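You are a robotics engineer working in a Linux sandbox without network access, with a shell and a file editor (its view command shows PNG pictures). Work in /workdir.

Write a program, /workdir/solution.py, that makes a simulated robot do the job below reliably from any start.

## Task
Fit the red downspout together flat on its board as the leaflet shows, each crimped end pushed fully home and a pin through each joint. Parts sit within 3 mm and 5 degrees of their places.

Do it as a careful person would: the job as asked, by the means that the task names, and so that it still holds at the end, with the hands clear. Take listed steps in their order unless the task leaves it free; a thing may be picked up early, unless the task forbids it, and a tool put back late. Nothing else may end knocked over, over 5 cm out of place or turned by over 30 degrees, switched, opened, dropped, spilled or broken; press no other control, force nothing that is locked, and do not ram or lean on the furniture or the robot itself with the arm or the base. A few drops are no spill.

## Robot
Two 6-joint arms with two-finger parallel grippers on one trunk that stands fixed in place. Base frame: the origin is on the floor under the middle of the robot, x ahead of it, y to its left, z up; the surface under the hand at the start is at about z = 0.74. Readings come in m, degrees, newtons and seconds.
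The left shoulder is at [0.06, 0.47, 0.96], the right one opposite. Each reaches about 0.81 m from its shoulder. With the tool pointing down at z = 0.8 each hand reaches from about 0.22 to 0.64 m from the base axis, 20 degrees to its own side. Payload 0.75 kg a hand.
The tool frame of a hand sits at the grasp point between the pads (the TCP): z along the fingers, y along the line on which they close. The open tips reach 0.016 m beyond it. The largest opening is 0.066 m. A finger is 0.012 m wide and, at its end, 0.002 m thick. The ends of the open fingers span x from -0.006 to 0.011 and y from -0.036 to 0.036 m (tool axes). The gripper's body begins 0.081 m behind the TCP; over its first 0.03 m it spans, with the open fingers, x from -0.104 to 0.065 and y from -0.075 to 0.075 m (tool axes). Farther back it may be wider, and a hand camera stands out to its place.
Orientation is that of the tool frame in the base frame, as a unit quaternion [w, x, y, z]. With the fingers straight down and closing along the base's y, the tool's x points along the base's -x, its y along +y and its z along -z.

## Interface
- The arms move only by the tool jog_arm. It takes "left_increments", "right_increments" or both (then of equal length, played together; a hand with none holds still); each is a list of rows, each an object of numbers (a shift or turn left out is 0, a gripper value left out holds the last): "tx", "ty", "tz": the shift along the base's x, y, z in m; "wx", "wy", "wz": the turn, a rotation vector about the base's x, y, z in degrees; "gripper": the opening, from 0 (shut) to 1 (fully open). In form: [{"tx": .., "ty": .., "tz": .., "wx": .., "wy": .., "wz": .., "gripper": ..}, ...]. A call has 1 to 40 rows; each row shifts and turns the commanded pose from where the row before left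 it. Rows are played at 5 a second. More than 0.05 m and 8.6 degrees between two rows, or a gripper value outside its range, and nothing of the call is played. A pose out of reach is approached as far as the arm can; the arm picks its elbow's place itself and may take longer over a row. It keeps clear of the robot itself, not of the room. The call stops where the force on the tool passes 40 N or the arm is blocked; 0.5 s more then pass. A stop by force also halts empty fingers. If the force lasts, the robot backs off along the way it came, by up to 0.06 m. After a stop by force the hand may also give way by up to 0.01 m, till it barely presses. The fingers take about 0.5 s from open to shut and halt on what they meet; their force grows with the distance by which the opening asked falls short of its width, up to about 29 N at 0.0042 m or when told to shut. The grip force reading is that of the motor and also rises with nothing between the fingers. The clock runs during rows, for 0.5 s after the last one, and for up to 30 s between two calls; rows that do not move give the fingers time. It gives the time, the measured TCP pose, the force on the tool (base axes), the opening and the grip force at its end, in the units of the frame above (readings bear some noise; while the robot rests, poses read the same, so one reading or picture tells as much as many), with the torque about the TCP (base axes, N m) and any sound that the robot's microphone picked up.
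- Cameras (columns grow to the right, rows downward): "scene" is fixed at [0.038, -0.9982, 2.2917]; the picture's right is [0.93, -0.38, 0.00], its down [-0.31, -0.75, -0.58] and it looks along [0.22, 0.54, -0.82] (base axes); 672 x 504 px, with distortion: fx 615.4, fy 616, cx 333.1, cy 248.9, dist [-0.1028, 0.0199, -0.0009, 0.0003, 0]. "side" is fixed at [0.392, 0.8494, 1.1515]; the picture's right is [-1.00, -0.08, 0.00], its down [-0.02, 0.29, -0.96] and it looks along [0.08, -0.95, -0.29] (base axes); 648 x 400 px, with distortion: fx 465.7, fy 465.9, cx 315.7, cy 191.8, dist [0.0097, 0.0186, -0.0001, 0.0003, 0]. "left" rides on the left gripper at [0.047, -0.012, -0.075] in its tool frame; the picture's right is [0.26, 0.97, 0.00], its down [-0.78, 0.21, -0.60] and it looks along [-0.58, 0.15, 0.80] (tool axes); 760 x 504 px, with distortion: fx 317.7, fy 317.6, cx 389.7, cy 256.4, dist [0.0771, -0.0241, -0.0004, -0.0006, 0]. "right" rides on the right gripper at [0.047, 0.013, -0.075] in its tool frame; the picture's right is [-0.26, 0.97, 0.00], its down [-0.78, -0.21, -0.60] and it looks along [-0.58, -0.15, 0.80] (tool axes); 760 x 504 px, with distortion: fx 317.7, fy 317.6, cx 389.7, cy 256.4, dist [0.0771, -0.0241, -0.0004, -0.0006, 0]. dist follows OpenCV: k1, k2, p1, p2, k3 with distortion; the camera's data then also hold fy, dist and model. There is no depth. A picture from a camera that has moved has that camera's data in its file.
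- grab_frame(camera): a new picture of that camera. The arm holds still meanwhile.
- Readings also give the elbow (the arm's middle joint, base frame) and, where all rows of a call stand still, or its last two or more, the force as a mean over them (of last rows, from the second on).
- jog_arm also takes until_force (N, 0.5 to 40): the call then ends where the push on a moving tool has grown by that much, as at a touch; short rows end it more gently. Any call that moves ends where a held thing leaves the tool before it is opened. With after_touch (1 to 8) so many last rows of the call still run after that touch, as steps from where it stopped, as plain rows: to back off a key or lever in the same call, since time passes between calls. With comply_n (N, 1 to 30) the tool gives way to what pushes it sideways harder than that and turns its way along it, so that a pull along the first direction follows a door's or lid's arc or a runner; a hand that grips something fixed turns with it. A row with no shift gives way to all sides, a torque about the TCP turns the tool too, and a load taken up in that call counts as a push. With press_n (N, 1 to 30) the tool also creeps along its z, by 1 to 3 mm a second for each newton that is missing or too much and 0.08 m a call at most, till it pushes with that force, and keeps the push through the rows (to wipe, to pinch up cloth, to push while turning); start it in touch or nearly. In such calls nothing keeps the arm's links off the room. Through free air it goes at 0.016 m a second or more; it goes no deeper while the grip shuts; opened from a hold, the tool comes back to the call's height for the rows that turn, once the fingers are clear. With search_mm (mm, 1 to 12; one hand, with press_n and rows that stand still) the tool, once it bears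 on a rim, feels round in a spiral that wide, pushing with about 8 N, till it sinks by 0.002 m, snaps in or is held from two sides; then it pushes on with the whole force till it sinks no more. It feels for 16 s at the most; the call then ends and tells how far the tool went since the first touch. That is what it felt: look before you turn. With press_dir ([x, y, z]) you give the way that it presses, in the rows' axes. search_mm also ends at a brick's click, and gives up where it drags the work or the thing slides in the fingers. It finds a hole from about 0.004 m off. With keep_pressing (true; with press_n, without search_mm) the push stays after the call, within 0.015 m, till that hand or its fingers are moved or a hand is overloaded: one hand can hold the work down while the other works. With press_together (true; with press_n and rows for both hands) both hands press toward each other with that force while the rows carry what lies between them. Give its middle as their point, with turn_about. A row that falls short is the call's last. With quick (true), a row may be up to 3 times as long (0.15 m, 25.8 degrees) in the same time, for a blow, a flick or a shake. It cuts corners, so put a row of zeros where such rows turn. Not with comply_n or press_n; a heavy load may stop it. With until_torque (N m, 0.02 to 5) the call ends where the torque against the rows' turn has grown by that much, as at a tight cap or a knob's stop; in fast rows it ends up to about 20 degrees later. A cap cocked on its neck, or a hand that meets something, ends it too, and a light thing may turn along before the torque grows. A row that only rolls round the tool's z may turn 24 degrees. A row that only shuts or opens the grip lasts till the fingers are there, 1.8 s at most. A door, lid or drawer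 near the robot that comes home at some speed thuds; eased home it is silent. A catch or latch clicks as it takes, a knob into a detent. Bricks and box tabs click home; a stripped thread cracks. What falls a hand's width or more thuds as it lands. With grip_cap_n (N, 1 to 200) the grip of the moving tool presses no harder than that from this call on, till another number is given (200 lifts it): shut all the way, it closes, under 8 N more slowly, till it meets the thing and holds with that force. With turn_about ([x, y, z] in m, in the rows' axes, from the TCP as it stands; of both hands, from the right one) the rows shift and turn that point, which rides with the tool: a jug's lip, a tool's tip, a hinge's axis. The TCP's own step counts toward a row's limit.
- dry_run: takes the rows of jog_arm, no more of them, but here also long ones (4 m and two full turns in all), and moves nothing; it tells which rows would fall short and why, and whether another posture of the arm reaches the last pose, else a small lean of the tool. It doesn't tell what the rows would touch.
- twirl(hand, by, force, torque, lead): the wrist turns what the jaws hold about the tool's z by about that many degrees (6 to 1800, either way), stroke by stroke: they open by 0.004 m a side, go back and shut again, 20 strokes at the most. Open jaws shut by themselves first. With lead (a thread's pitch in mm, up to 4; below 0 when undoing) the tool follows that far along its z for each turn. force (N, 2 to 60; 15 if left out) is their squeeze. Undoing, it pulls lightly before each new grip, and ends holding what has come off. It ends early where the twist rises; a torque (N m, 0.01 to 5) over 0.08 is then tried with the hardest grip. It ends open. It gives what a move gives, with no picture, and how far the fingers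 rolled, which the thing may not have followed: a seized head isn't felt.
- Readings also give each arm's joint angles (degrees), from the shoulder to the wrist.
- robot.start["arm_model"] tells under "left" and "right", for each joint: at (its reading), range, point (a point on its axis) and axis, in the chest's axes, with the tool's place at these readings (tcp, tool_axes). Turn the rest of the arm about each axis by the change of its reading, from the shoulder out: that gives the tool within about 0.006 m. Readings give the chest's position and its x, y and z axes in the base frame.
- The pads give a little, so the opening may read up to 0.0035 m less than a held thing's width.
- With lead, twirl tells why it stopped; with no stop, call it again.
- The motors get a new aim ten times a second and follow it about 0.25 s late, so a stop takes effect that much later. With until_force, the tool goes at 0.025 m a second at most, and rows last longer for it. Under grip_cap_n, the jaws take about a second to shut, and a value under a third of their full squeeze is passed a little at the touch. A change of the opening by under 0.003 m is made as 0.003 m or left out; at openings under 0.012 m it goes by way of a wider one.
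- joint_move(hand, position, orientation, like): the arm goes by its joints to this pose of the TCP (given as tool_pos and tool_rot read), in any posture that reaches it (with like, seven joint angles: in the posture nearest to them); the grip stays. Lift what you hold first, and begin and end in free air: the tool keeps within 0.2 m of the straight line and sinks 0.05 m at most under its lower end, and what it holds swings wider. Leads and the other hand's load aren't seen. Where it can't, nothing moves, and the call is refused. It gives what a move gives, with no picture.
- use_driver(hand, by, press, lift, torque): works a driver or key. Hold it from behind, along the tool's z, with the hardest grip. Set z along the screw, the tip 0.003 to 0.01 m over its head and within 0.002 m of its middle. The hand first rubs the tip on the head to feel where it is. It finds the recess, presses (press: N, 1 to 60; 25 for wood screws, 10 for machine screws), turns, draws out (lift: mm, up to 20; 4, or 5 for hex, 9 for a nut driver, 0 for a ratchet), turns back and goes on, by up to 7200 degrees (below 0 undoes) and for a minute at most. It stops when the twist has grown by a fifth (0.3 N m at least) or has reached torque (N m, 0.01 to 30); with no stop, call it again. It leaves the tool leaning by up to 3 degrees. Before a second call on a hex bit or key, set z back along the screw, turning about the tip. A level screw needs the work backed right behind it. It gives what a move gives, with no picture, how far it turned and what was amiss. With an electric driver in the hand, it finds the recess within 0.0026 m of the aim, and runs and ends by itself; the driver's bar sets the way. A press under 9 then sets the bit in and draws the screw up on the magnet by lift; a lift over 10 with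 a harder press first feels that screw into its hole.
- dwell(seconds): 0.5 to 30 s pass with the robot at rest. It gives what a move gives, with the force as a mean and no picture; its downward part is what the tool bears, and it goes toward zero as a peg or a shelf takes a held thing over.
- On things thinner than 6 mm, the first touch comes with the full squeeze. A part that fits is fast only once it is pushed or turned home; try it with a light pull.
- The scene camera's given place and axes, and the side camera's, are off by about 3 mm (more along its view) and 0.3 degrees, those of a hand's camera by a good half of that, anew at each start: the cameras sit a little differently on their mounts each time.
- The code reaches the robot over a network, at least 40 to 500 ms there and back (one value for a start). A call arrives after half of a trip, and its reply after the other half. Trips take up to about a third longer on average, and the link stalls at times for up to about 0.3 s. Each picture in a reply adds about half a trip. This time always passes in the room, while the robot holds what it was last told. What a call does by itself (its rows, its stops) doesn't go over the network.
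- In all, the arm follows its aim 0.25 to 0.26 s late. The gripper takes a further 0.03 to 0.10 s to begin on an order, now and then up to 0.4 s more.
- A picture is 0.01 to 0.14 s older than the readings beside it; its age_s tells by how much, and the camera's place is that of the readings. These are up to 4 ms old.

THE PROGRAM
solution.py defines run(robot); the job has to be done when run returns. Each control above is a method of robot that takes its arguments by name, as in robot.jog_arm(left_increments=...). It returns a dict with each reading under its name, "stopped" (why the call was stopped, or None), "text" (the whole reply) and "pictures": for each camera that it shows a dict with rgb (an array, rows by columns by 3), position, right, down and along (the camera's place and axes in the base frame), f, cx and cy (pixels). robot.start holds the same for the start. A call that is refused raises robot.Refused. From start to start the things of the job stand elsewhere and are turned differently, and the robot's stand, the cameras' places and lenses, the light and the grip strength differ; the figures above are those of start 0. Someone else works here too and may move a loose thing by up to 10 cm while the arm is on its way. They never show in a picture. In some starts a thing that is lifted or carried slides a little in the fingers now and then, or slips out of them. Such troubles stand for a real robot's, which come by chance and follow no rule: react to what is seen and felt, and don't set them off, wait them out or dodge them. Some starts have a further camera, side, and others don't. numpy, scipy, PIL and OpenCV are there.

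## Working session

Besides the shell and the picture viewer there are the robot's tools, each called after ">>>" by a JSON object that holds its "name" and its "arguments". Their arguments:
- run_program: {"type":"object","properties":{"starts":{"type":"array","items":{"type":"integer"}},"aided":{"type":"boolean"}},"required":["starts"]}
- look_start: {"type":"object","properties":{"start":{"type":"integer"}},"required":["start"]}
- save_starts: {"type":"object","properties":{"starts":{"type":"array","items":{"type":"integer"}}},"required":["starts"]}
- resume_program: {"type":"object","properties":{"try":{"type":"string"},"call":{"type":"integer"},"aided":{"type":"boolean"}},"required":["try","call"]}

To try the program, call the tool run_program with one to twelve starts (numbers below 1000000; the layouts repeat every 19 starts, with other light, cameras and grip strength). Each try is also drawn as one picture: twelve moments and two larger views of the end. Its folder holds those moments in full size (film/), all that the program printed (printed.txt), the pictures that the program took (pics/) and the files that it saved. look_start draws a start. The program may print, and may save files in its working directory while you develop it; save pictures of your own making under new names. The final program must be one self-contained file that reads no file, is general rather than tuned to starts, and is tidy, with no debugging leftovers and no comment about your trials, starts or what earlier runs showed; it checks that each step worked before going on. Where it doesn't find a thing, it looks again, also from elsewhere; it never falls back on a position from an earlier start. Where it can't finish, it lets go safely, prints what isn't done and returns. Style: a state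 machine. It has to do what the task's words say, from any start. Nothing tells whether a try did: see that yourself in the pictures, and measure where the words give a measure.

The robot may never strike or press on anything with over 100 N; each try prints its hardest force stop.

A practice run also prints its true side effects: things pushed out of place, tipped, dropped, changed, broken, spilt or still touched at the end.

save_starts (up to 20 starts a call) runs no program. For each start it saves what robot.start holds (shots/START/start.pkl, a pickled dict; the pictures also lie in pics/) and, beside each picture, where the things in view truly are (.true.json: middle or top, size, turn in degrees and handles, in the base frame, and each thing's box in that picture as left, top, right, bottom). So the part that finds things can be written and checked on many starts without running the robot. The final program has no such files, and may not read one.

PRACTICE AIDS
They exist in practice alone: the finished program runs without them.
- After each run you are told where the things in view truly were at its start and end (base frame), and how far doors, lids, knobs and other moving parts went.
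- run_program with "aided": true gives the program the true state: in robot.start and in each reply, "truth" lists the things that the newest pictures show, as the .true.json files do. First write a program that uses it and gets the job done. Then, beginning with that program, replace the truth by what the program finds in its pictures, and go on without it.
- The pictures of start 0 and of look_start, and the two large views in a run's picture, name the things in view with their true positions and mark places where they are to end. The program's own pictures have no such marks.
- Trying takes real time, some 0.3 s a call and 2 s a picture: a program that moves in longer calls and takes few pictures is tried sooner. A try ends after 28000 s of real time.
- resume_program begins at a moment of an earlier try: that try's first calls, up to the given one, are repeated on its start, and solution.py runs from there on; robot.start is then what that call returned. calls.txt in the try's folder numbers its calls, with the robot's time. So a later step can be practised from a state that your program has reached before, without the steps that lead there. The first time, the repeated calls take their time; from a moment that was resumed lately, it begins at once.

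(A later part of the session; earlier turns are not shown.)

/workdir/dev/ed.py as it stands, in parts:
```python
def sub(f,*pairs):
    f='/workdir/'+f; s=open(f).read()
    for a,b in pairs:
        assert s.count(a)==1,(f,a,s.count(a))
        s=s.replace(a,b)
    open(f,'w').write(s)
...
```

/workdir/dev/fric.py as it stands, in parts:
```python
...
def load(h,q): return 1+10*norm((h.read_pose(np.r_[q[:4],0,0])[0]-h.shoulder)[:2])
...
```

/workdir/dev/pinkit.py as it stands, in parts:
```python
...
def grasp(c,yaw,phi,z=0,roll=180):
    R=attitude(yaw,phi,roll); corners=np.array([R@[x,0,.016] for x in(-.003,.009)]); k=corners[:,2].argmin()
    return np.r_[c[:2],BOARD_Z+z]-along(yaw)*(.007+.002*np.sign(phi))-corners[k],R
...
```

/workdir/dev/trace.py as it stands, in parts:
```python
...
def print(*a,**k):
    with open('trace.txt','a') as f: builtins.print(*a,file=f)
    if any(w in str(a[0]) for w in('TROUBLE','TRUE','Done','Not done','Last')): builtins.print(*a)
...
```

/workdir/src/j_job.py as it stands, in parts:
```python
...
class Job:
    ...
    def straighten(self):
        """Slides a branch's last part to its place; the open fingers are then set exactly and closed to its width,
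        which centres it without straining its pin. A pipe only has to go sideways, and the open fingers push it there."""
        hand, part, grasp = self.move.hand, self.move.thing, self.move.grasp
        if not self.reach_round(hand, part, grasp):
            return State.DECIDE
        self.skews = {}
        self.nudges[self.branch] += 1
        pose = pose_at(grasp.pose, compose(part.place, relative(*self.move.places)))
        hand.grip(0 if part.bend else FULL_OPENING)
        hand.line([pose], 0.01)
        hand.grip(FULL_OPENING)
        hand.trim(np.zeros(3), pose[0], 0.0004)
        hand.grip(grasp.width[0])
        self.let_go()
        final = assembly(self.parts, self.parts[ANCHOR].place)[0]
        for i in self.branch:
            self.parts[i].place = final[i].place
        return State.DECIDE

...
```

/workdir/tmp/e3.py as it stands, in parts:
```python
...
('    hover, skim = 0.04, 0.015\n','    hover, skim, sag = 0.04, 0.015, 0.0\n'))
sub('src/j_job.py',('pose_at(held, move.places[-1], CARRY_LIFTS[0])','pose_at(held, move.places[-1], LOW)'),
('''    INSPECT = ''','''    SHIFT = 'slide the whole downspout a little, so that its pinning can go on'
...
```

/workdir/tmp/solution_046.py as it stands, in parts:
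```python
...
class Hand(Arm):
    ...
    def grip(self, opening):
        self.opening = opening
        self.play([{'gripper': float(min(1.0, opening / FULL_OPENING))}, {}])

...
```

```bash
cd /workdir && grep -v "nudge o\|seen\|standing\|tops" runs/049_start215/trace.txt | cut -c1-220
```

```text
   t 651 B [-2.  -2.   1.3] M [-2.8  1.6 -0.7] [(0.792, 0)] [0, 0, 0, 0, 0]
w 0.0571 0.2
   t light B [-2.  -2.   1.3] M [-2.7  0.6  0.3] [(0.792, 0)] [0, 0, 0, 0, 0]
   t 654 B [-2.  -2.   1.3] M [-2.7  0.6  0.3] [(0.792, 0)] [0, 0, 0, 0, 0]
   t 653 B [-2.  -2.   1.3] M [-2.7  0.6  0.3] [(0.792, 0)] [0, 0, 0, 0, 0]
   t 655 B [-2.  -2.   1.3] M [-2.7  0.6  0.3] [(0.792, 0)] [0, 0, 0, 0, 0]
   t shut 0.0573 0.4N B [-3.5 -3.   1.7] M [ 0.4 -4.5  3. ] [(0.792, 0)] [0, 0, 0, 0, 0]
   t after (4, 5) full=False [0.    0.003 1.5  ] B [-3.5 -3.   1.7] M [ 0.4 -4.5  3. ] [(0.792, 0)] [0, 0, 0, 0, 0]
   t shut 0.0574 1.3N B [-3.2 -2.7  1.6] M [-0.9  1.2 -1.3] [(0.792, 0)] [0, 0, 0, 0, 0]
   t after (4, 5) full=False [0 0 0] B [-3.2 -2.7  1.6] M [-0.9  1.2 -1.3] [(0.792, 0)] [0, 0, 0, 0, 0]
   t shut 0.0570 0.1N B [-5.4 -4.8  2.1] M [-4.4  4.6 -2.7] [(0.792, 0)] [2, 1, 5, 14, 3]
   t after (4, 5) full=False [ 0.    -0.003 -1.5  ] B [-3.8 -3.4  2.8] M [-5.8  5.8 -3.1] [(0.792, 0)] [0, 0, 0, 0, 24]
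       nudge
   t shut 0.0573 0.6N B [-4.8 -4.9  3.3] M [-0.8 -2.6  1.4] [(0.792, 0)] [0, 0, 0, 0, 0]
   t after (4, 5) full=False [0 0 0] B [-4.8 -4.9  3.3] M [-1.5 -2.5  1.4] [(0.792, 0)] [0, 0, 0, 0, 0]
   t shut 0.0571 0.4N B [-5.1 -5.2  3.4] M [ 0.6 -5.8  3.5] [(0.792, 0)] [0, 0, 0, 0, 0]
   t after (4, 5) full=False [0.    0.002 2.   ] B [-5.1 -5.2  3.4] M [ 0.6 -5.8  3.5] [(0.792, 0)] [0, 0, 0, 0, 0]
   t shut 0.0573 1.2N B [-5.  -5.2  3.4] M [-0.5 -0.6 -0.4] [(0.792, 0)] [0, 0, 0, 0, 0]
   t after (4, 5) full=False [0 0 0] B [-5.  -5.2  3.4] M [-0.6 -0.1 -0.7] [(0.792, 0)] [0, 0, 0, 0, 0]
       nudge
   t shut 0.0562 22.8N B [-1.1 -0.6  0.8] M [-0.2 -3.6  2.9] [(0.792, 0)] [3, 16, 12, 5, 0]
   t after (4, 5) full=True [0.    0.003 1.5  ] B [-2.  -0.2  1.3] M [-0.5 -0.4  0.3] [(0.792, 0)] [4, 10, 1, 4, 20]
       nudge
   t shut 0.0560 23.2N B [-1.5 -0.8  1.1] M [-0.3 -0.8  0.1] [(0.792, 0)] [0, 0, 0, 0, 0]
   t after (4, 5) full=True [0 0 0] B [-1.5 -0.8  1.1] M [-0.3 -0.8  0.1] [(0.792, 0)] [0, 0, 0, 0, 0]
   t shut 0.0562 23.8N B [-3.2 -1.1  0.9] M [-5.4  5.1 -2. ] [(0.792, 0)] [0, 0, 4, 2, 15]
   t after (4, 5) full=True [ 0.    -0.003 -1.5  ] B [-2.9 -2.3  1.4] M [-2.6  2.  -1.4] [(0.792, 0)] [0, 0, 0, 0, 0]
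   t shut 0.0562 22.6N B [-3.9 -3.   1.6] M [-1.6 -1.7  1.5] [(0.792, 0)] [16, 15, 0, 0, 10]
   t after (4, 5) full=True [0 0 0] B [-3.  -2.7  1.6] M [-1.7 -1.6  1.5] [(0.792, 0)] [0, 0, 0, 0, 0]
   t shut 0.0560 22.2N B [-3.6 -3.5  1.9] M [ 0.5 -4.4  2.8] [(0.792, 0)] [0, 0, 0, 0, 0]
   t after (4, 5) full=True [0.    0.002 2.   ] B [-2.9 -2.7  1.7] M [ 0.7 -1.2 -0.3] [(0.792, 0)] [8, 5, 5, 0, 17]
       nudge
   t shut 0.0560 22.8N B [-1.6 -0.8  1.2] M [-1.2 -2.3  1.2] [(0.792, 0)] [0, 2, 0, 0, 6]
   t after (4, 5) full=True [0 0 0] B [-3.4 -0.9  1.7] M [-1.2 -0.3 -0.3] [(0.792, 0)] [0, 0, 0, 0, 0]
   t shut 0.0565 22.6N B [-2.9 -1.6  1.3] M [-1.1 -0.7  0.5] [(0.792, 0)] [0, 12, 0, 0, 9]
   t shut 0.0571 0.2N B [-1.7 -1.2 -0.3] M [-0.6 -1.2  1. ] [(0.792, 0)] [0, 0, 0, 0, 0]
   t after (2, 1, 0) full=False [0 0 0] B [-1.7 -1.2 -0.3] M [-0.6 -1.2  1. ] [(0.792, 0)] [0, 0, 0, 0, 0]
       nudge
   t shut 0.0562 22.7N B [-2.2 -1.2 -0.2] M [-0.9 -0.5  0.8] [(0.792, 0)] [0, 0, 0, 0, 0]
   t shut 0.0571 0.5N B [-4.7 -4.1  2.3] M [-2.5  1.  -0.7] [(0.792, 0)] [4, 0, 0, 20, 27]
   t after (2, 1, 0) full=False [0.004 0.003 2.   ] B [-5.1 -4.   3.2] M [-2.4  1.4 -0.6] [(0.792, 0)] [0, 0, 0, 0, 26]
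   t shut 0.0563 22.8N B [-5.  -3.7  2.3] M [-2.4  1.4 -0.6] [(0.792, 0)] [0, 0, 0, 0, 26]
```

```bash
cd /workdir && python - <<'E'
import pickle,numpy as np
L=pickle.load(open('runs/049_start215/log.pkl','rb'))
for n,k,kw,r in L[-4:]:
    print(n,k,str(kw)[:100]); print('   ',[l for l in r['text'].split('\n') if not l.startswith(('right_','chest'))])
E
head -20 src/a_geom.py; grep -n "nudge o" runs/049_start215/trace.txt | tail -3 | cut -c1-400
```

```text
981 jog_arm {'left_increments': [{'gripper': 1.0}, {}]}
    ['time_s: 2113.9', 'left_tool_pos: [0.5009, 0.2858, 0.8082]', 'left_tool_rot: [0.03, 0.108, 0.993, -0.036]', 'left_force: [4.6, -1.9, -1.0]', 'left_mean force: [4.03, -1.58, -0.8]', 'left_wrist_torque: [0.03, 0.05, 0.04]', 'left_width: 0.0659', 'left_gripper_force: 0.1', 'left_joint angles: [21.4, 33.6, 0.0, 91.0, 3.9, 51.2, 6.6]', 'left_elbow: [0.2611, 0.3909, 1.1768]', "left joints allow a turn about the tool's z of: [180.0, -160.0]"]
982 jog_arm {'left_increments': [{'tx': -0.0004, 'ty': 0.0009, 'tz': 0.0027, 'wx': 0.22, 'wy': 0.1, 'wz': 0.1}, 
    ['time_s: 2115.4', 'left_tool_pos: [0.4974, 0.2873, 0.8066]', 'left_tool_rot: [0.024, 0.11, 0.993, -0.033]', 'left_force: [0.4, -1.6, -1.1]', 'left_wrist_torque: [-0.04, -0.08, 0.07]', 'left_width: 0.0659', 'left_gripper_force: 0.1', 'left_joint angles: [21.4, 33.5, 0.0, 91.3, 3.7, 51.7, 6.6]', 'left_elbow: [0.2611, 0.3909, 1.1768]', "left joints allow a turn about the tool's z of: [180.0, -160.0]"]
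983 jog_arm {'left_increments': [{'tx': 0.0043, 'ty': -0.0009, 'tz': 0.0087, 'wx': -0.29, 'wy': -1.16, 'wz': 0.1
    ['time_s: 2117.2', 'left_tool_pos: [0.4987, 0.2876, 0.8088]', 'left_tool_rot: [0.026, 0.108, 0.993, -0.032]', 'left_force: [1.8, -1.3, -1.5]', 'left_wrist_torque: [-0.01, -0.06, 0.03]', 'left_width: 0.0659', 'left_gripper_force: 0.1', 'left_joint angles: [21.4, 33.3, 0.0, 91.3, 3.6, 51.7, 6.8]', 'left_elbow: [0.2599, 0.392, 1.178]', "left joints allow a turn about the tool's z of: [180.0, -160.0]"]
984 jog_arm {'left_increments': [{'gripper': 0.8636363636363636}, {}]}
    ['time_s: 2118.5', 'left_tool_pos: [0.4984, 0.2881, 0.809]', 'left_tool_rot: [0.026, 0.11, 0.993, -0.03]', 'left_force: [-1.1, 0.5, -2.1]', 'left_mean force: [1.46, -0.63, -0.92]', 'left_wrist_torque: [-0.07, -0.04, 0.0]', 'left_width: 0.0566', 'left_gripper_force: 21.5', 'left_joint angles: [21.4, 33.3, 0.0, 91.3, 3.3, 51.8, 6.8]', 'left_elbow: [0.2599, 0.392, 1.178]', "left joints allow a turn about the tool's z of: [180.0, -160.0]", 'stopped in row 2 (left hand): the held thing left the tool; the commanded pose is now the measured one']
"""Fits the red downspout together on its board and pins its joints.

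Lengths are in metres and angles in degrees. A pose is a pair (position, rotation matrix).
"""
import collections
import copy
import enum
import itertools

import cv2
import numpy as np
from scipy.optimize import least_squares
from scipy.spatial.transform import Rotation

# ---------------------------------------------------------------- geometry

UP = np.array([0.0, 0.0, 1.0])
DOWN = np.diag([-1.0, 1.0, -1.0])


76:       nudge o-4.4/-2.5/z0.1/2.3 S-4.0/-2.1/z0.2/2.3 S-1.6/-1.3/z0.1/0.4 o-1.6/-1.9/z0.4/0.0 o0.1/-1.4/z0.1/-0.1 o-0.4/0.8/z0.2/-0.3 o-0.1/0.7/z0.2/-0.2 o-0.0/-0.3/z0.3/-0.1 S1.1/-1.0/z0.2/-0.0 o1.3/-0.6/z0.3/-0.0
83:       nudge o-10.7/-1.9/z-0.1/-2.5 S-8.6/-1.5/z0.2/-2.6 S0.5/-0.5/z0.2/-0.2 o0.0/-0.2/z-0.0/-0.3 S-0.0/-0.8/z0.2/-0.2 o1.2/0.3/z0.8/-0.3
87:       nudge o6.9/-0.9/z-0.6/1.8 S7.2/-0.7/z-0.6/2.0 S1.6/-0.6/z-0.3/-0.1 o2.6/-1.1/z-0.2/0.1 o-1.2/-0.6/z-1.6/0.0 o-0.0/0.1/z0.6/0.2
```

```bash
cd /workdir && python - <<'E'
import sys; sys.path.insert(0,'dev')
from ed import sub
sub('src/j_job.py',
("""        hand.grip(grasp.width[0])
""","""        with contextlib.suppress(Trouble):      # so light a touch may be reported as a thing that has left the fingers
            hand.grip(grasp.width[0])
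"""))
sub('src/a_geom.py',("import copy\n","import contextlib\nimport copy\n"))
E
cat src/[a-y]_*.py > tmp/cand.py; python -m py_compile tmp/cand.py; python -m pyflakes tmp/cand.py 2>&1 | head; grep -n "open(\|pickle\|truth\|print(\|time\.\|os\.\|sys\." tmp/cand.py; echo ---; grep -n -i "trial\|start [0-9]\|earlier\|debug\|todo\|practice\|\bruns\b\|test" tmp/cand.py; echo ---; awk 'length>140' tmp/cand.py | wc -l; diff tmp/solution_046.py tmp/cand.py; cat dev/ends.py; head -c 1500 tmp/ends/046.txt
```

```text
python3.13: No module named pyflakes
1668:        """Only one hand is over the board at a time."""
2162:            print(f'Trouble on the way: {trouble}.')
2167:                print(f'Not done: {names} are not joined.')
2169:                print(f'Not done: the joint of {names} has no pin.')
2173:                print(f'Not done: the end with the {self.parts[branch[-1]].name}',
2176:            print(f'Done: all five joints are pushed home and pinned; the parts lie within {max(skews) * 1000:.1f} mm of their places.')
---
238:        """Rays along which red meets the board or the table: origins, runs for a unit of height, and a pixel's angle."""
555:    """A pipe or an elbow: length runs from the mouth to the crimp's shoulder, bend is 1 to the left."""
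630:    """The parts in the way that water runs through them."""
682:    """How far rays pass by a part; slopes are their runs for a unit of height."""
708:    ring = ((radius > HOLE_RADIUS + 0.001) & (radius < 0.0053)) * np.where(np.abs(x) < 0.002, 5, 1)     # a seam runs on sideways
---
0
5a6
> import contextlib
822a824,830
> def pin_colour(view, patch):
>     """A view's yellowness on a patch, from -1 to 1, with the gleam along a pin's body filled in."""
>     yellowness = np.clip(view.sample(view.yellowness, patch) / 0.3, -1, 1)
>     filled = cv2.morphologyEx(np.maximum(yellowness, 0), cv2.MORPH_CLOSE, cv2.getStructuringElement(cv2.MORPH_ELLIPSE, (9, 9)))
>     return np.where((yellowness > -0.4) & (filled > 0.3), filled, yellowness)
> 
> 
839c847
<             shown.append((weight[near].mean(), sight, weight, np.clip(view.sample(view.yellowness, patch) / 0.3, -1, 1)))
---
>             shown.append((weight[near].mean(), sight, weight, pin_colour(view, patch)))
850c858
<     return next(iter(peaks(np.where(near, score, 0), turn, patch, 0.6 if trust else 0.74, 1, 1)), None)
---
>     return next(iter(peaks(np.where(near, score, 0), turn, patch, 0.6 if trust else 0.72, 1, 1)), None)
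859c867
<     found = filter(None, (fit_pin(views, spot, 0.009, parts) for _, spot in peaks(share, share * 0, points, 0.3, 0.018, 14)))
---
>     found = filter(None, (fit_pin(views, spot, 0.009, parts) for _, spot in peaks(share, share * 0, points, 0.3, 0.018, 30)))
1596c1604
< MOST_TROUBLES, MOST_MOVES, MOST_PUSHES, MOST_NUDGES = 12, 130, 6, 3
---
> MOST_TROUBLES, MOST_MOVES, MOST_PUSHES, MOST_NUDGES = 12, 130, 6, 5
1828c1836
<     def release(self):
---
>     def let_go(self):
1830d1837
<         hand.relax()
1834a1842,1846
>     def release(self):
>         """Lets go after a push, first taking the strain out of the arm so that the hand does not jump."""
>         self.hold[0].relax()
>         self.let_go()
> 
2111,2112c2123,2124
<         """Slides a branch's last part to its place; the open fingers are then set exactly and shut to centre it.
<         A pipe only has to go sideways, and the open fingers push it there without dragging the rest along."""
---
>         """Slides a branch's last part to its place; the open fingers are then set exactly and closed to its width,
>         which centres it without straining its pin. A pipe only has to go sideways, and the open fingers push it there."""
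2114,2115d2125
<         self.skews = {}
<         self.nudges[self.branch] += 1
2117a2128,2129
>         self.skews = {}
>         self.nudges[self.branch] += 1
2123,2125c2135,2137
<         hand.grip(0)
<         self.check_grip()
<         self.release()
---
>         with contextlib.suppress(Trouble):      # so light a touch may be reported as a thing that has left the fingers
>             hand.grip(grasp.width[0])
>         self.let_go()
2148a2161,2162
>         for trouble in self.troubles:
>             print(f'Trouble on the way: {trouble}.')
2163,2164d2176
<         elif self.troubles:
<             print('Last trouble:', self.troubles[-1])
exec(open('/workdir/dev/lib.py').read())
def mid(p): return np.array([.0654,p.bend*.0358,0]) if p.bend else np.array([(p.length+CRIMP)/2,0,0])
for line in open(sys.argv[1]):
    a,b=line.split('|'); a=a.split(); n=a[0]; v=np.array(a[1:],float).reshape(6,3); pins=np.array(b.split(),float).reshape(-1,2)
    kit=make_kit()
    for p,x in zip(kit,v): p.place=compose(x,-mid(p))
    def offs(anchor):
        fin=assembly(kit,anchor)[0]
        return np.array([(to_world(k.place,mid(k))-to_world(f.place,mid(k)))[:2] for k,f in zip(kit,fin)])*1e3, np.array([wrap(k.place[2]-f.place[2]) for k,f in zip(kit,fin)])
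    best=least_squares(lambda d:offs(kit[3].place+d*[.001,.001,1])[0].ravel(),np.zeros(3)).x*[.001,.001,1]
    o,t=offs(kit[3].place+best); oL,tL=offs(kit[3].place)
    rel=[norm(to_world(kit[m].place,mid(kit[m]))-to_world(home(kit,m,f),mid(kit[m])))*1e3 for m,f in STEPS]
    ph=[min(norm(p-k.hole()[:2]) for k in kit[1:])*1e3 for p in pins]
    print(n,'best fit: max %.1f mm %.1f deg'%(norm(o).max(),abs(t).max()),'| to neighbour max %.1f'%max(rel),'| to long pipe (rounded yaw) max %.1f %.0f deg'%(norm(oL).max(),abs(tL).max()),'| gaps',*['%.1f'%(1e3*seam(kit,*s)[0]) for s in STEPS],'| pins off hole max %.1f (%d)'%(max(ph),len(ph)))
    def chain(x):
        pl={ANCHOR:kit[3].place+x[:3]}
        for n,(m,f) in enumerate(STEPS): pl[m]=home(kit,m,f,x[8+n]*1e-3,x[13+n]*1e-3,x[3+n],pl[f])
        return [pl[i] for i in range(6)]
    def res(x):
        pl=chain(x); r=[relative(compose(p.place,mid(p)),compose(q,mid(p)))/[.0004,.0004,.3] for p,q in zip(kit,pl)]
        for i in PIN_ORDER:
            d=pins-kit[i].hole(pl[i])[:2]; d0=norm(pins-kit[i].hole()[:2])
            if d0.min()<.005: r.append(d[d0.argmin()]/.0004)
        return np.r_[np.concatenate(r),(x[8:13]-.4)/.5,x[13:]/.4]
    x=least_squares(res,np.zeros(18),x_scale='jac').x
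    for p,q in zip(kit,chain(x)): p.place=q
    print('      chain fit, to long pipe',norm(offs(kit[3].place)[0]).round(1))
200 .468 .147 -90 .546 .1 -15 .62 .043 -15 .644 -.096 -91 .606 -.231 -91 .507 -.282 -166 | .642 -.182 .645 -.012 .513 .109 .56 -.268 .581 .091
201 .411 .254 -91 .489 .206 -16 .563 .149 -15 .587 .011 -90 .55 -.125 -91 .451 -.177 -166 | .588 .095 .503 -.163 .457 .216 .523 .196 .587 -.076
202 .409 .203 -88 .489 .159 -13 .565 .105 -13 .596 -.032 -88 .564 -.169 -88 .468 -.226 -161 | .592 .052 .598 -.118 .456 .167 .519 -.209 .524 .151
203 .412 .207 -89 .492 .162 -14 .567 .107 -14 .595 -.031 -89 .56 -.168 -90 .462 -.222 -165 | .527 .154 .593 .053 .46 .17 .596 -.118 .514 -.208
204 .468 .202 -91 .547 .153 -16 .62 .094 -16 .642 -.045 -91 .603 -.18 -91 .504 -.229 -166 | .514 .162 .644 .04 .581 .143 .64 -.13 .557 -.217
205 .483 .094 -95 .556 .039 -21 .627 -.024 -19 .641 -.164 -95 .594 -.297 -95 .491 -.34 -170 | .591 .026 .648 -.08 .524 .051 .634 -.25 .545 -.33
206 .414 .26 -92 .491 .211 -17 .563 .153 -17 .585 .014 -91 .546 -.122 -91 .447 -.172 -166 | .583 -.072 .587 .098 .499 -.159
207 .409 .208 -89 .488 .162 -14 .563 .107 -14 .591 -.031 -89 .557 -.169 -89 .46 -.223 -164 | .523 .154 .592 -.117 .455 .17 .513 -.209 .589 .054
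208 .413 .099 -90 .493 .052 -15 .568 -.005 -14 .593 -.144 -90 .557 -.28 -91 .458 -.33 -166 | .593 -.059 .528 .042 .46 .061 .51 -.318 .593 -.229
209 .472 .154 -90 .551 .106 -16 .624 .047 -16 .646 -.092 -91 .609 -.229 -90 .511 -.28 -165 | .585 .096 .563 -.267 .645 -.179 .519 .116 .647 -.008
```

```bash
cd /workdir && cp tmp/cand.py solution.py && cp solution.py tmp/solution_050.py && rm -rf tmp/src_050 && cp -r src tmp/src_050 && python -c "
import runpy; m=runpy.run_path('solution.py'); print(m['run'], m['MOST_NUDGES'])" && md5sum solution.py
```

```text
<function run at 0x7f32681af920> 5
3e07b5b78d8d3c75f8cbd984ea626a5a  solution.py
```

>>> {"name": "run_program", "arguments": {"starts": [217,218,219,220,221,222,223,224,225,226], "aided": false}}

```text
start 217: the program ran to its end; ended at 1697 s after 734 calls; force stops 0; side effects: none; picture: runs/050_start217/film.png
truly, at the start (base frame, m): red elbow middle [0.407, 0.292, 0.792], turned -19.0 degrees; short red pipe middle [0.461, -0.189, 0.792], turned 103.0 degrees; red elbow middle [0.584, 0.293, 0.792], turned -15.0 degrees; long red pipe middle [0.635, -0.089, 0.792], turned -90.0 degrees; red elbow middle [0.599, -0.41, 0.792], turned -90.0 degrees; medium red pipe middle [0.358, -0.433, 0.792], turned 122.0 degrees; sheet pin middle [0.568, -0.009, 0.758], turned -173.0 degrees; sheet pin middle [0.56, -0.1, 0.758], turned 101.0 degrees; sheet pin middle [0.385, -0.055, 0.758], turned -6.0 degrees; sheet pin middle [0.534, 0.121, 0.758], turned -165.0 degrees; sheet pin middle [0.421, -0.044, 0.758], turned 113.0 degrees; downspout kit board middle [0.5, -0.05, 0.755], turned -90.0 degrees
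truly, at the end (base frame, m): red elbow middle [0.459, 0.151, 0.792], turned -90.0 degrees; short red pipe middle [0.538, 0.104, 0.792], turned -15.0 degrees; red elbow middle [0.611, 0.047, 0.792], turned -15.0 degrees; long red pipe middle [0.636, -0.093, 0.792], turned -90.0 degrees; red elbow middle [0.601, -0.229, 0.792], turned -90.0 degrees; medium red pipe middle [0.503, -0.281, 0.792], turned -165.0 degrees; sheet pin middle [0.505, 0.113, 0.838], turned 165.0 degrees; sheet pin middle [0.556, -0.267, 0.838], turned 178.0 degrees; sheet pin middle [0.637, -0.179, 0.838], turned 102.0 degrees; sheet pin middle [0.636, -0.008, 0.838], turned 40.0 degrees; sheet pin middle [0.572, 0.094, 0.838], turned -18.0 degrees
Trouble on the way: the short pipe is not where it was.
Trouble on the way: the top elbow is not where it was.
Done: all five joints are pushed home and pinned; the parts lie within 1.3 mm of their places.

start 218: the program ran to its end; ended at 2117 s after 846 calls; force stops 0; side effects: none; picture: runs/050_start218/film.png
truly, at the start (base frame, m): red elbow middle [0.346, 0.36, 0.792], turned -90.0 degrees; short red pipe middle [0.302, 0.247, 0.792], turned -175.0 degrees; red elbow middle [0.534, 0.343, 0.792], turned -15.0 degrees; long red pipe middle [0.585, -0.039, 0.792], turned -90.0 degrees; red elbow middle [0.549, -0.36, 0.792], turned -90.0 degrees; medium red pipe middle [0.385, -0.401, 0.792], turned 87.0 degrees; sheet pin middle [0.41, 0.256, 0.758], turned -44.0 degrees; sheet pin middle [0.45, 0.147, 0.758], turned 61.0 degrees; sheet pin middle [0.349, -0.167, 0.758], turned 157.0 degrees; sheet pin middle [0.343, -0.033, 0.758], turned -144.0 degrees; sheet pin middle [0.411, 0.062, 0.758], turned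 -178.0 degrees; downspout kit board middle [0.45, 0.0, 0.755], turned -90.0 degrees
truly, at the end (base frame, m): red elbow middle [0.446, 0.199, 0.792], turned -94.0 degrees; short red pipe middle [0.521, 0.146, 0.792], turned -19.0 degrees; red elbow middle [0.591, 0.084, 0.792], turned -19.0 degrees; long red pipe middle [0.606, -0.056, 0.792], turned -94.0 degrees; red elbow middle [0.56, -0.189, 0.792], turned -94.0 degrees; medium red pipe middle [0.458, -0.234, 0.792], turned -169.0 degrees; sheet pin middle [0.612, 0.028, 0.838], turned -173.0 degrees; sheet pin middle [0.555, 0.134, 0.838], turned -122.0 degrees; sheet pin middle [0.599, -0.142, 0.838], turned -131.0 degrees; sheet pin middle [0.489, 0.157, 0.838], turned 134.0 degrees; sheet pin middle [0.511, -0.224, 0.838], turned 146.0 degrees
Trouble on the way: the top elbow is not where it was.
Trouble on the way: the short pipe is not where it was.
Done: all five joints are pushed home and pinned; the parts lie within 1.6 mm of their places.

start 219: the program ran to its end; ended at 1536 s after 628 calls; force stops 0; side effects: none; picture: runs/050_start219/film.png
truly, at the start (base frame, m): red elbow middle [0.396, 0.31, 0.792], turned -90.0 degrees; short red pipe middle [0.531, -0.015, 0.792], turned -29.0 degrees; red elbow middle [0.584, 0.293, 0.792], turned -15.0 degrees; long red pipe middle [0.635, -0.089, 0.792], turned -90.0 degrees; red elbow middle [0.599, -0.41, 0.792], turned -90.0 degrees; medium red pipe middle [0.395, -0.402, 0.792], turned -100.0 degrees; sheet pin middle [0.419, 0.154, 0.758], turned 36.0 degrees; sheet pin middle [0.475, 0.169, 0.758], turned 151.0 degrees; sheet pin middle [0.384, 0.008, 0.758], turned 70.0 degrees; sheet pin middle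 [0.579, -0.134, 0.758], turned 175.0 degrees; sheet pin middle [0.405, -0.129, 0.758], turned -88.0 degrees; downspout kit board middle [0.5, -0.05, 0.755], turned -90.0 degrees
truly, at the end (base frame, m): red elbow middle [0.46, 0.15, 0.792], turned -91.0 degrees; short red pipe middle [0.54, 0.102, 0.792], turned -16.0 degrees; red elbow middle [0.615, 0.044, 0.792], turned -15.0 degrees; long red pipe middle [0.639, -0.094, 0.792], turned -90.0 degrees; red elbow middle [0.602, -0.23, 0.792], turned -90.0 degrees; medium red pipe middle [0.504, -0.283, 0.792], turned -164.0 degrees; sheet pin middle [0.638, -0.181, 0.838], turned -33.0 degrees; sheet pin middle [0.639, -0.01, 0.838], turned 35.0 degrees; sheet pin middle [0.506, 0.111, 0.838], turned 75.0 degrees; sheet pin middle [0.557, -0.269, 0.838], turned 160.0 degrees; sheet pin middle [0.575, 0.092, 0.838], turned 164.0 degrees
Trouble on the way: a pin is not where it was.
Done: all five joints are pushed home and pinned; the parts lie within 2.0 mm of their places.

start 220: the program ran to its end; ended at 1294 s after 599 calls; force stops 0; side effects: none; picture: runs/050_start220/film.png
truly, at the start (base frame, m): red elbow middle [0.346, 0.41, 0.792], turned -90.0 degrees; short red pipe middle [0.346, 0.181, 0.792], turned 65.0 degrees; red elbow middle [0.534, 0.393, 0.792], turned -15.0 degrees; long red pipe middle [0.585, 0.011, 0.792], turned -90.0 degrees; red elbow middle [0.549, -0.31, 0.792], turned -90.0 degrees; medium red pipe middle [0.392, -0.313, 0.792], turned 165.0 degrees; sheet pin middle [0.467, 0.017, 0.758], turned -152.0 degrees; sheet pin middle [0.368, -0.085, 0.758], turned 12.0 degrees; sheet pin middle [0.396, 0.025, 0.758], turned 27.0 degrees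; sheet pin middle [0.495, -0.02, 0.758], turned -140.0 degrees; sheet pin middle [0.513, 0.162, 0.758], turned -8.0 degrees; downspout adapter middle [0.54, -0.785, 0.761], turned -90.0 degrees; leaf basket middle [0.535, -0.875, 0.776], turned 90.0 degrees; folded crew t-shirt middle [0.649, -0.564, 0.769], turned -89.0 degrees; folded crew t-shirt middle [0.666, -0.559, 0.749], turned -91.0 degrees; fine screen middle [0.665, -0.808, 0.784], turned -90.0 degrees
truly, at the end (base frame, m): red elbow middle [0.415, 0.255, 0.792], turned -91.0 degrees; short red pipe middle [0.493, 0.207, 0.792], turned -16.0 degrees; red elbow middle [0.566, 0.149, 0.792], turned -16.0 degrees; long red pipe middle [0.59, 0.011, 0.792], turned -91.0 degrees; red elbow middle [0.551, -0.125, 0.792], turned -92.0 degrees; medium red pipe middle [0.452, -0.174, 0.792], turned -167.0 degrees; sheet pin middle [0.591, 0.095, 0.838], turned 132.0 degrees; sheet pin middle [0.505, -0.161, 0.838], turned 57.0 degrees; sheet pin middle [0.46, 0.216, 0.838], turned 68.0 degrees; sheet pin middle [0.527, 0.197, 0.838], turned 114.0 degrees; sheet pin middle [0.588, -0.076, 0.838], turned 2.0 degrees
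Trouble on the way: the second elbow is not where it was.
Done: all five joints are pushed home and pinned; the parts lie within 1.9 mm of their places.

start 221: the program ran to its end; ended at 1696 s after 719 calls; force stops 0; side effects: none; picture: runs/050_start221/film.png
truly, at the start (base frame, m): red elbow middle [0.346, 0.36, 0.792], turned -90.0 degrees; short red pipe middle [0.413, -0.072, 0.792], turned 164.0 degrees; red elbow middle [0.533, 0.344, 0.792], turned -15.0 degrees; long red pipe middle [0.585, -0.039, 0.792], turned -90.0 degrees; red elbow middle [0.549, -0.36, 0.792], turned -90.0 degrees; medium red pipe middle [0.377, -0.313, 0.792], turned 85.0 degrees; sheet pin middle [0.531, 0.183, 0.758], turned -167.0 degrees; sheet pin middle [0.426, 0.109, 0.758], turned 92.0 degrees; sheet pin middle [0.471, -0.144, 0.758], turned 66.0 degrees; sheet pin middle [0.305, 0.068, 0.758], turned -126.0 degrees; sheet pin middle [0.49, 0.108, 0.758], turned 67.0 degrees; downspout kit board middle [0.45, 0.0, 0.755], turned -90.0 degrees
truly, at the end (base frame, m): red elbow middle [0.404, 0.206, 0.792], turned -89.0 degrees; short red pipe middle [0.485, 0.161, 0.792], turned -12.0 degrees; red elbow middle [0.561, 0.107, 0.792], turned -13.0 degrees; long red pipe middle [0.592, -0.03, 0.792], turned -88.0 degrees; red elbow middle [0.562, -0.168, 0.792], turned -88.0 degrees; medium red pipe middle [0.465, -0.224, 0.792], turned -162.0 degrees; sheet pin middle [0.588, 0.053, 0.838], turned -87.0 degrees; sheet pin middle [0.596, -0.116, 0.838], turned -125.0 degrees; sheet pin middle [0.451, 0.168, 0.838], turned -64.0 degrees; sheet pin middle [0.517, -0.207, 0.838], turned 94.0 degrees; sheet pin middle [0.52, 0.153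, 0.838], turned 40.0 degrees
Trouble on the way: a pin is not where it was.
Trouble on the way: a pin is not where it was.
Done: all five joints are pushed home and pinned; the parts lie within 2.3 mm of their places.

start 222: the program ran to its end; ended at 2305 s after 951 calls; force stops 0; side effects: none; picture: runs/050_start222/film.png
truly, at the start (base frame, m): red elbow middle [0.344, 0.365, 0.792], turned -89.0 degrees; short red pipe middle [0.476, -0.089, 0.792], turned 99.0 degrees; red elbow middle [0.532, 0.35, 0.792], turned -14.0 degrees; long red pipe middle [0.588, -0.031, 0.792], turned -89.0 degrees; red elbow middle [0.556, -0.353, 0.792], turned -89.0 degrees; medium red pipe middle [0.311, -0.355, 0.792], turned -71.0 degrees; sheet pin middle [0.47, 0.202, 0.758], turned 137.0 degrees; sheet pin middle [0.538, 0.239, 0.758], turned -138.0 degrees; sheet pin middle [0.507, 0.055, 0.758], turned 151.0 degrees; sheet pin middle [0.409, -0.107, 0.758], turned 167.0 degrees; sheet pin middle [0.452, -0.009, 0.758], turned 65.0 degrees; downspout kit board middle [0.453, 0.006, 0.755], turned -89.0 degrees
truly, at the end (base frame, m): red elbow middle [0.409, 0.191, 0.792], turned -84.0 degrees; short red pipe middle [0.492, 0.152, 0.792], turned -9.0 degrees; red elbow middle [0.572, 0.104, 0.792], turned -9.0 degrees; long red pipe middle [0.612, -0.031, 0.792], turned -84.0 degrees; red elbow middle [0.591, -0.171, 0.792], turned -84.0 degrees; medium red pipe middle [0.499, -0.234, 0.792], turned -159.0 degrees; sheet pin middle [0.527, 0.146, 0.838], turned 4.0 degrees; sheet pin middle [0.603, 0.053, 0.838], turned 58.0 degrees; sheet pin middle [0.459, 0.157, 0.838], turned -22.0 degrees; sheet pin middle [0.62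, -0.117, 0.838], turned 97.0 degrees; sheet pin middle [0.55, -0.214, 0.838], turned 55.0 degrees
Trouble on the way: the short pipe is not where it was.
Trouble on the way: the bottom elbow is not where it was.
Done: all five joints are pushed home and pinned; the parts lie within 1.3 mm of their places.

start 223: the program ran to its end; ended at 1374 s after 615 calls; force stops 0; side effects: none; picture: runs/050_start223/film.png
truly, at the start (base frame, m): red elbow middle [0.396, 0.36, 0.792], turned -90.0 degrees; short red pipe middle [0.495, 0.046, 0.792], turned 171.0 degrees; red elbow middle [0.584, 0.343, 0.792], turned -15.0 degrees; long red pipe middle [0.635, -0.039, 0.792], turned -90.0 degrees; red elbow middle [0.599, -0.36, 0.792], turned -90.0 degrees; medium red pipe middle [0.369, -0.365, 0.792], turned 8.0 degrees; sheet pin middle [0.5, -0.056, 0.758], turned 78.0 degrees; sheet pin middle [0.387, 0.246, 0.758], turned -140.0 degrees; sheet pin middle [0.426, 0.169, 0.758], turned -5.0 degrees; sheet pin middle [0.403, -0.01, 0.758], turned 0.0 degrees; sheet pin middle [0.515, -0.111, 0.758], turned 6.0 degrees; downspout kit board middle [0.5, 0.0, 0.755], turned -90.0 degrees
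truly, at the end (base frame, m): red elbow middle [0.466, 0.205, 0.792], turned -91.0 degrees; short red pipe middle [0.543, 0.155, 0.792], turned -16.0 degrees; red elbow middle [0.616, 0.097, 0.792], turned -16.0 degrees; long red pipe middle [0.639, -0.042, 0.792], turned -91.0 degrees; red elbow middle [0.599, -0.177, 0.792], turned -92.0 degrees; medium red pipe middle [0.499, -0.227, 0.792], turned -166.0 degrees; sheet pin middle [0.511, 0.165, 0.838], turned 156.0 degrees; sheet pin middle [0.641, 0.042, 0.838], turned 99.0 degrees; sheet pin middle [0.578, 0.145, 0.838], turned 75.0 degrees; sheet pin middle [0.636, -0.128, 0.838], turned 72.0 degrees; sheet pin middle [0.551, -0.214, 0.838], turned 116.0 degrees
Done: all five joints are pushed home and pinned; the parts lie within 1.6 mm of their places.

start 224: the program ran to its end; ended at 1536 s after 610 calls; force stops 0; side effects: none; picture: runs/050_start224/film.png
truly, at the start (base frame, m): red elbow middle [0.396, 0.26, 0.792], turned -90.0 degrees; short red pipe middle [0.485, -0.168, 0.792], turned -5.0 degrees; red elbow middle [0.583, 0.244, 0.792], turned -15.0 degrees; long red pipe middle [0.635, -0.139, 0.792], turned -90.0 degrees; red elbow middle [0.599, -0.46, 0.792], turned -90.0 degrees; medium red pipe middle [0.452, -0.382, 0.792], turned 177.0 degrees; sheet pin middle [0.491, 0.139, 0.758], turned 86.0 degrees; sheet pin middle [0.396, -0.02, 0.758], turned -163.0 degrees; sheet pin middle [0.478, -0.056, 0.758], turned -135.0 degrees; sheet pin middle [0.534, 0.045, 0.758], turned -115.0 degrees; sheet pin middle [0.56, -0.015, 0.758], turned 75.0 degrees; downspout kit board middle [0.5, -0.1, 0.755], turned -90.0 degrees
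truly, at the end (base frame, m): red elbow middle [0.462, 0.1, 0.792], turned -89.0 degrees; short red pipe middle [0.541, 0.054, 0.792], turned -14.0 degrees; red elbow middle [0.615, -0.003, 0.792], turned -15.0 degrees; long red pipe middle [0.641, -0.141, 0.792], turned -89.0 degrees; red elbow middle [0.606, -0.277, 0.792], turned -90.0 degrees; medium red pipe middle [0.509, -0.33, 0.792], turned -165.0 degrees; sheet pin middle [0.576, 0.044, 0.838], turned -20.0 degrees; sheet pin middle [0.561, -0.316, 0.838], turned 169.0 degrees; sheet pin middle [0.508, 0.062, 0.838], turned 97.0 degrees; sheet pin middle [0.642, -0.227, 0.838], turned 84.0 degrees; sheet pin middle [0.64, -0.056, 0.838], turned 83.0 degrees
Trouble on the way: a part is not where it was.
Done: all five joints are pushed home and pinned; the parts lie within 1.0 mm of their places.

start 225: the program ran to its end; ended at 1415 s after 641 calls; force stops 0; side effects: none; picture: runs/050_start225/film.png
truly, at the start (base frame, m): red elbow middle [0.342, 0.368, 0.792], turned -62.0 degrees; short red pipe middle [0.444, 0.121, 0.792], turned -38.0 degrees; red elbow middle [0.532, 0.398, 0.792], turned -15.0 degrees; long red pipe middle [0.582, 0.016, 0.792], turned -90.0 degrees; red elbow middle [0.544, -0.305, 0.792], turned -90.0 degrees; medium red pipe middle [0.359, -0.224, 0.792], turned -52.0 degrees; sheet pin middle [0.522, -0.072, 0.758], turned -36.0 degrees; sheet pin middle [0.515, 0.21, 0.758], turned 162.0 degrees; sheet pin middle [0.365, 0.191, 0.758], turned 15.0 degrees; sheet pin middle [0.474, 0.203, 0.758], turned -137.0 degrees; sheet pin middle [0.338, -0.013, 0.758], turned -147.0 degrees; downspout kit board middle [0.447, 0.055, 0.755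], turned -90.0 degrees
truly, at the end (base frame, m): red elbow middle [0.419, 0.261, 0.792], turned -92.0 degrees; short red pipe middle [0.496, 0.211, 0.792], turned -17.0 degrees; red elbow middle [0.568, 0.152, 0.792], turned -16.0 degrees; long red pipe middle [0.591, 0.012, 0.792], turned -91.0 degrees; red elbow middle [0.55, -0.123, 0.792], turned -92.0 degrees; medium red pipe middle [0.449, -0.172, 0.792], turned -167.0 degrees; sheet pin middle [0.588, -0.073, 0.838], turned 133.0 degrees; sheet pin middle [0.593, 0.097, 0.838], turned 77.0 degrees; sheet pin middle [0.463, 0.222, 0.838], turned -3.0 degrees; sheet pin middle [0.53, 0.201, 0.838], turned 56.0 degrees; sheet pin middle [0.502, -0.159, 0.838], turned 87.0 degrees
Done: all five joints are pushed home and pinned; the parts lie within 1.8 mm of their places.

start 226: the program ran to its end; ended at 1514 s after 665 calls; force stops 0; side effects: none; picture: runs/050_start226/film.png
truly, at the start (base frame, m): red elbow middle [0.316, 0.333, 0.792], turned 36.0 degrees; short red pipe middle [0.398, -0.125, 0.792], turned 48.0 degrees; red elbow middle [0.529, 0.351, 0.792], turned -14.0 degrees; long red pipe middle [0.588, -0.03, 0.792], turned -89.0 degrees; red elbow middle [0.558, -0.352, 0.792], turned -89.0 degrees; medium red pipe middle [0.308, -0.283, 0.792], turned 70.0 degrees; sheet pin middle [0.339, 0.115, 0.758], turned -45.0 degrees; sheet pin middle [0.328, 0.185, 0.758], turned -114.0 degrees; sheet pin middle [0.51, -0.051, 0.758], turned 124.0 degrees; sheet pin middle [0.478, 0.085, 0.758], turned 129.0 degrees; sheet pin middle [0.457, 0.168, 0.758], turned -46.0 degrees; downspout kit board middle [0.452, 0.007, 0.755], turned -89.0 degrees
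truly, at the end (base frame, m): red elbow middle [0.411, 0.213, 0.792], turned -90.0 degrees; short red pipe middle [0.49, 0.165, 0.792], turned -15.0 degrees; red elbow middle [0.565, 0.109, 0.792], turned -14.0 degrees; long red pipe middle [0.592, -0.029, 0.792], turned -89.0 degrees; red elbow middle [0.556, -0.166, 0.792], turned -91.0 degrees; medium red pipe middle [0.457, -0.217, 0.792], turned -166.0 degrees; sheet pin middle [0.524, 0.156, 0.838], turned 83.0 degrees; sheet pin middle [0.592, -0.116, 0.838], turned 150.0 degrees; sheet pin middle [0.457, 0.174, 0.838], turned 42.0 degrees; sheet pin middle [0.51, -0.204, 0.838], turned 150.0 degrees; sheet pin middle [0.591, 0.055, 0.838], turned 61.0 degrees
Done: all five joints are pushed home and pinned; the parts lie within 2.1 mm of their places.
```

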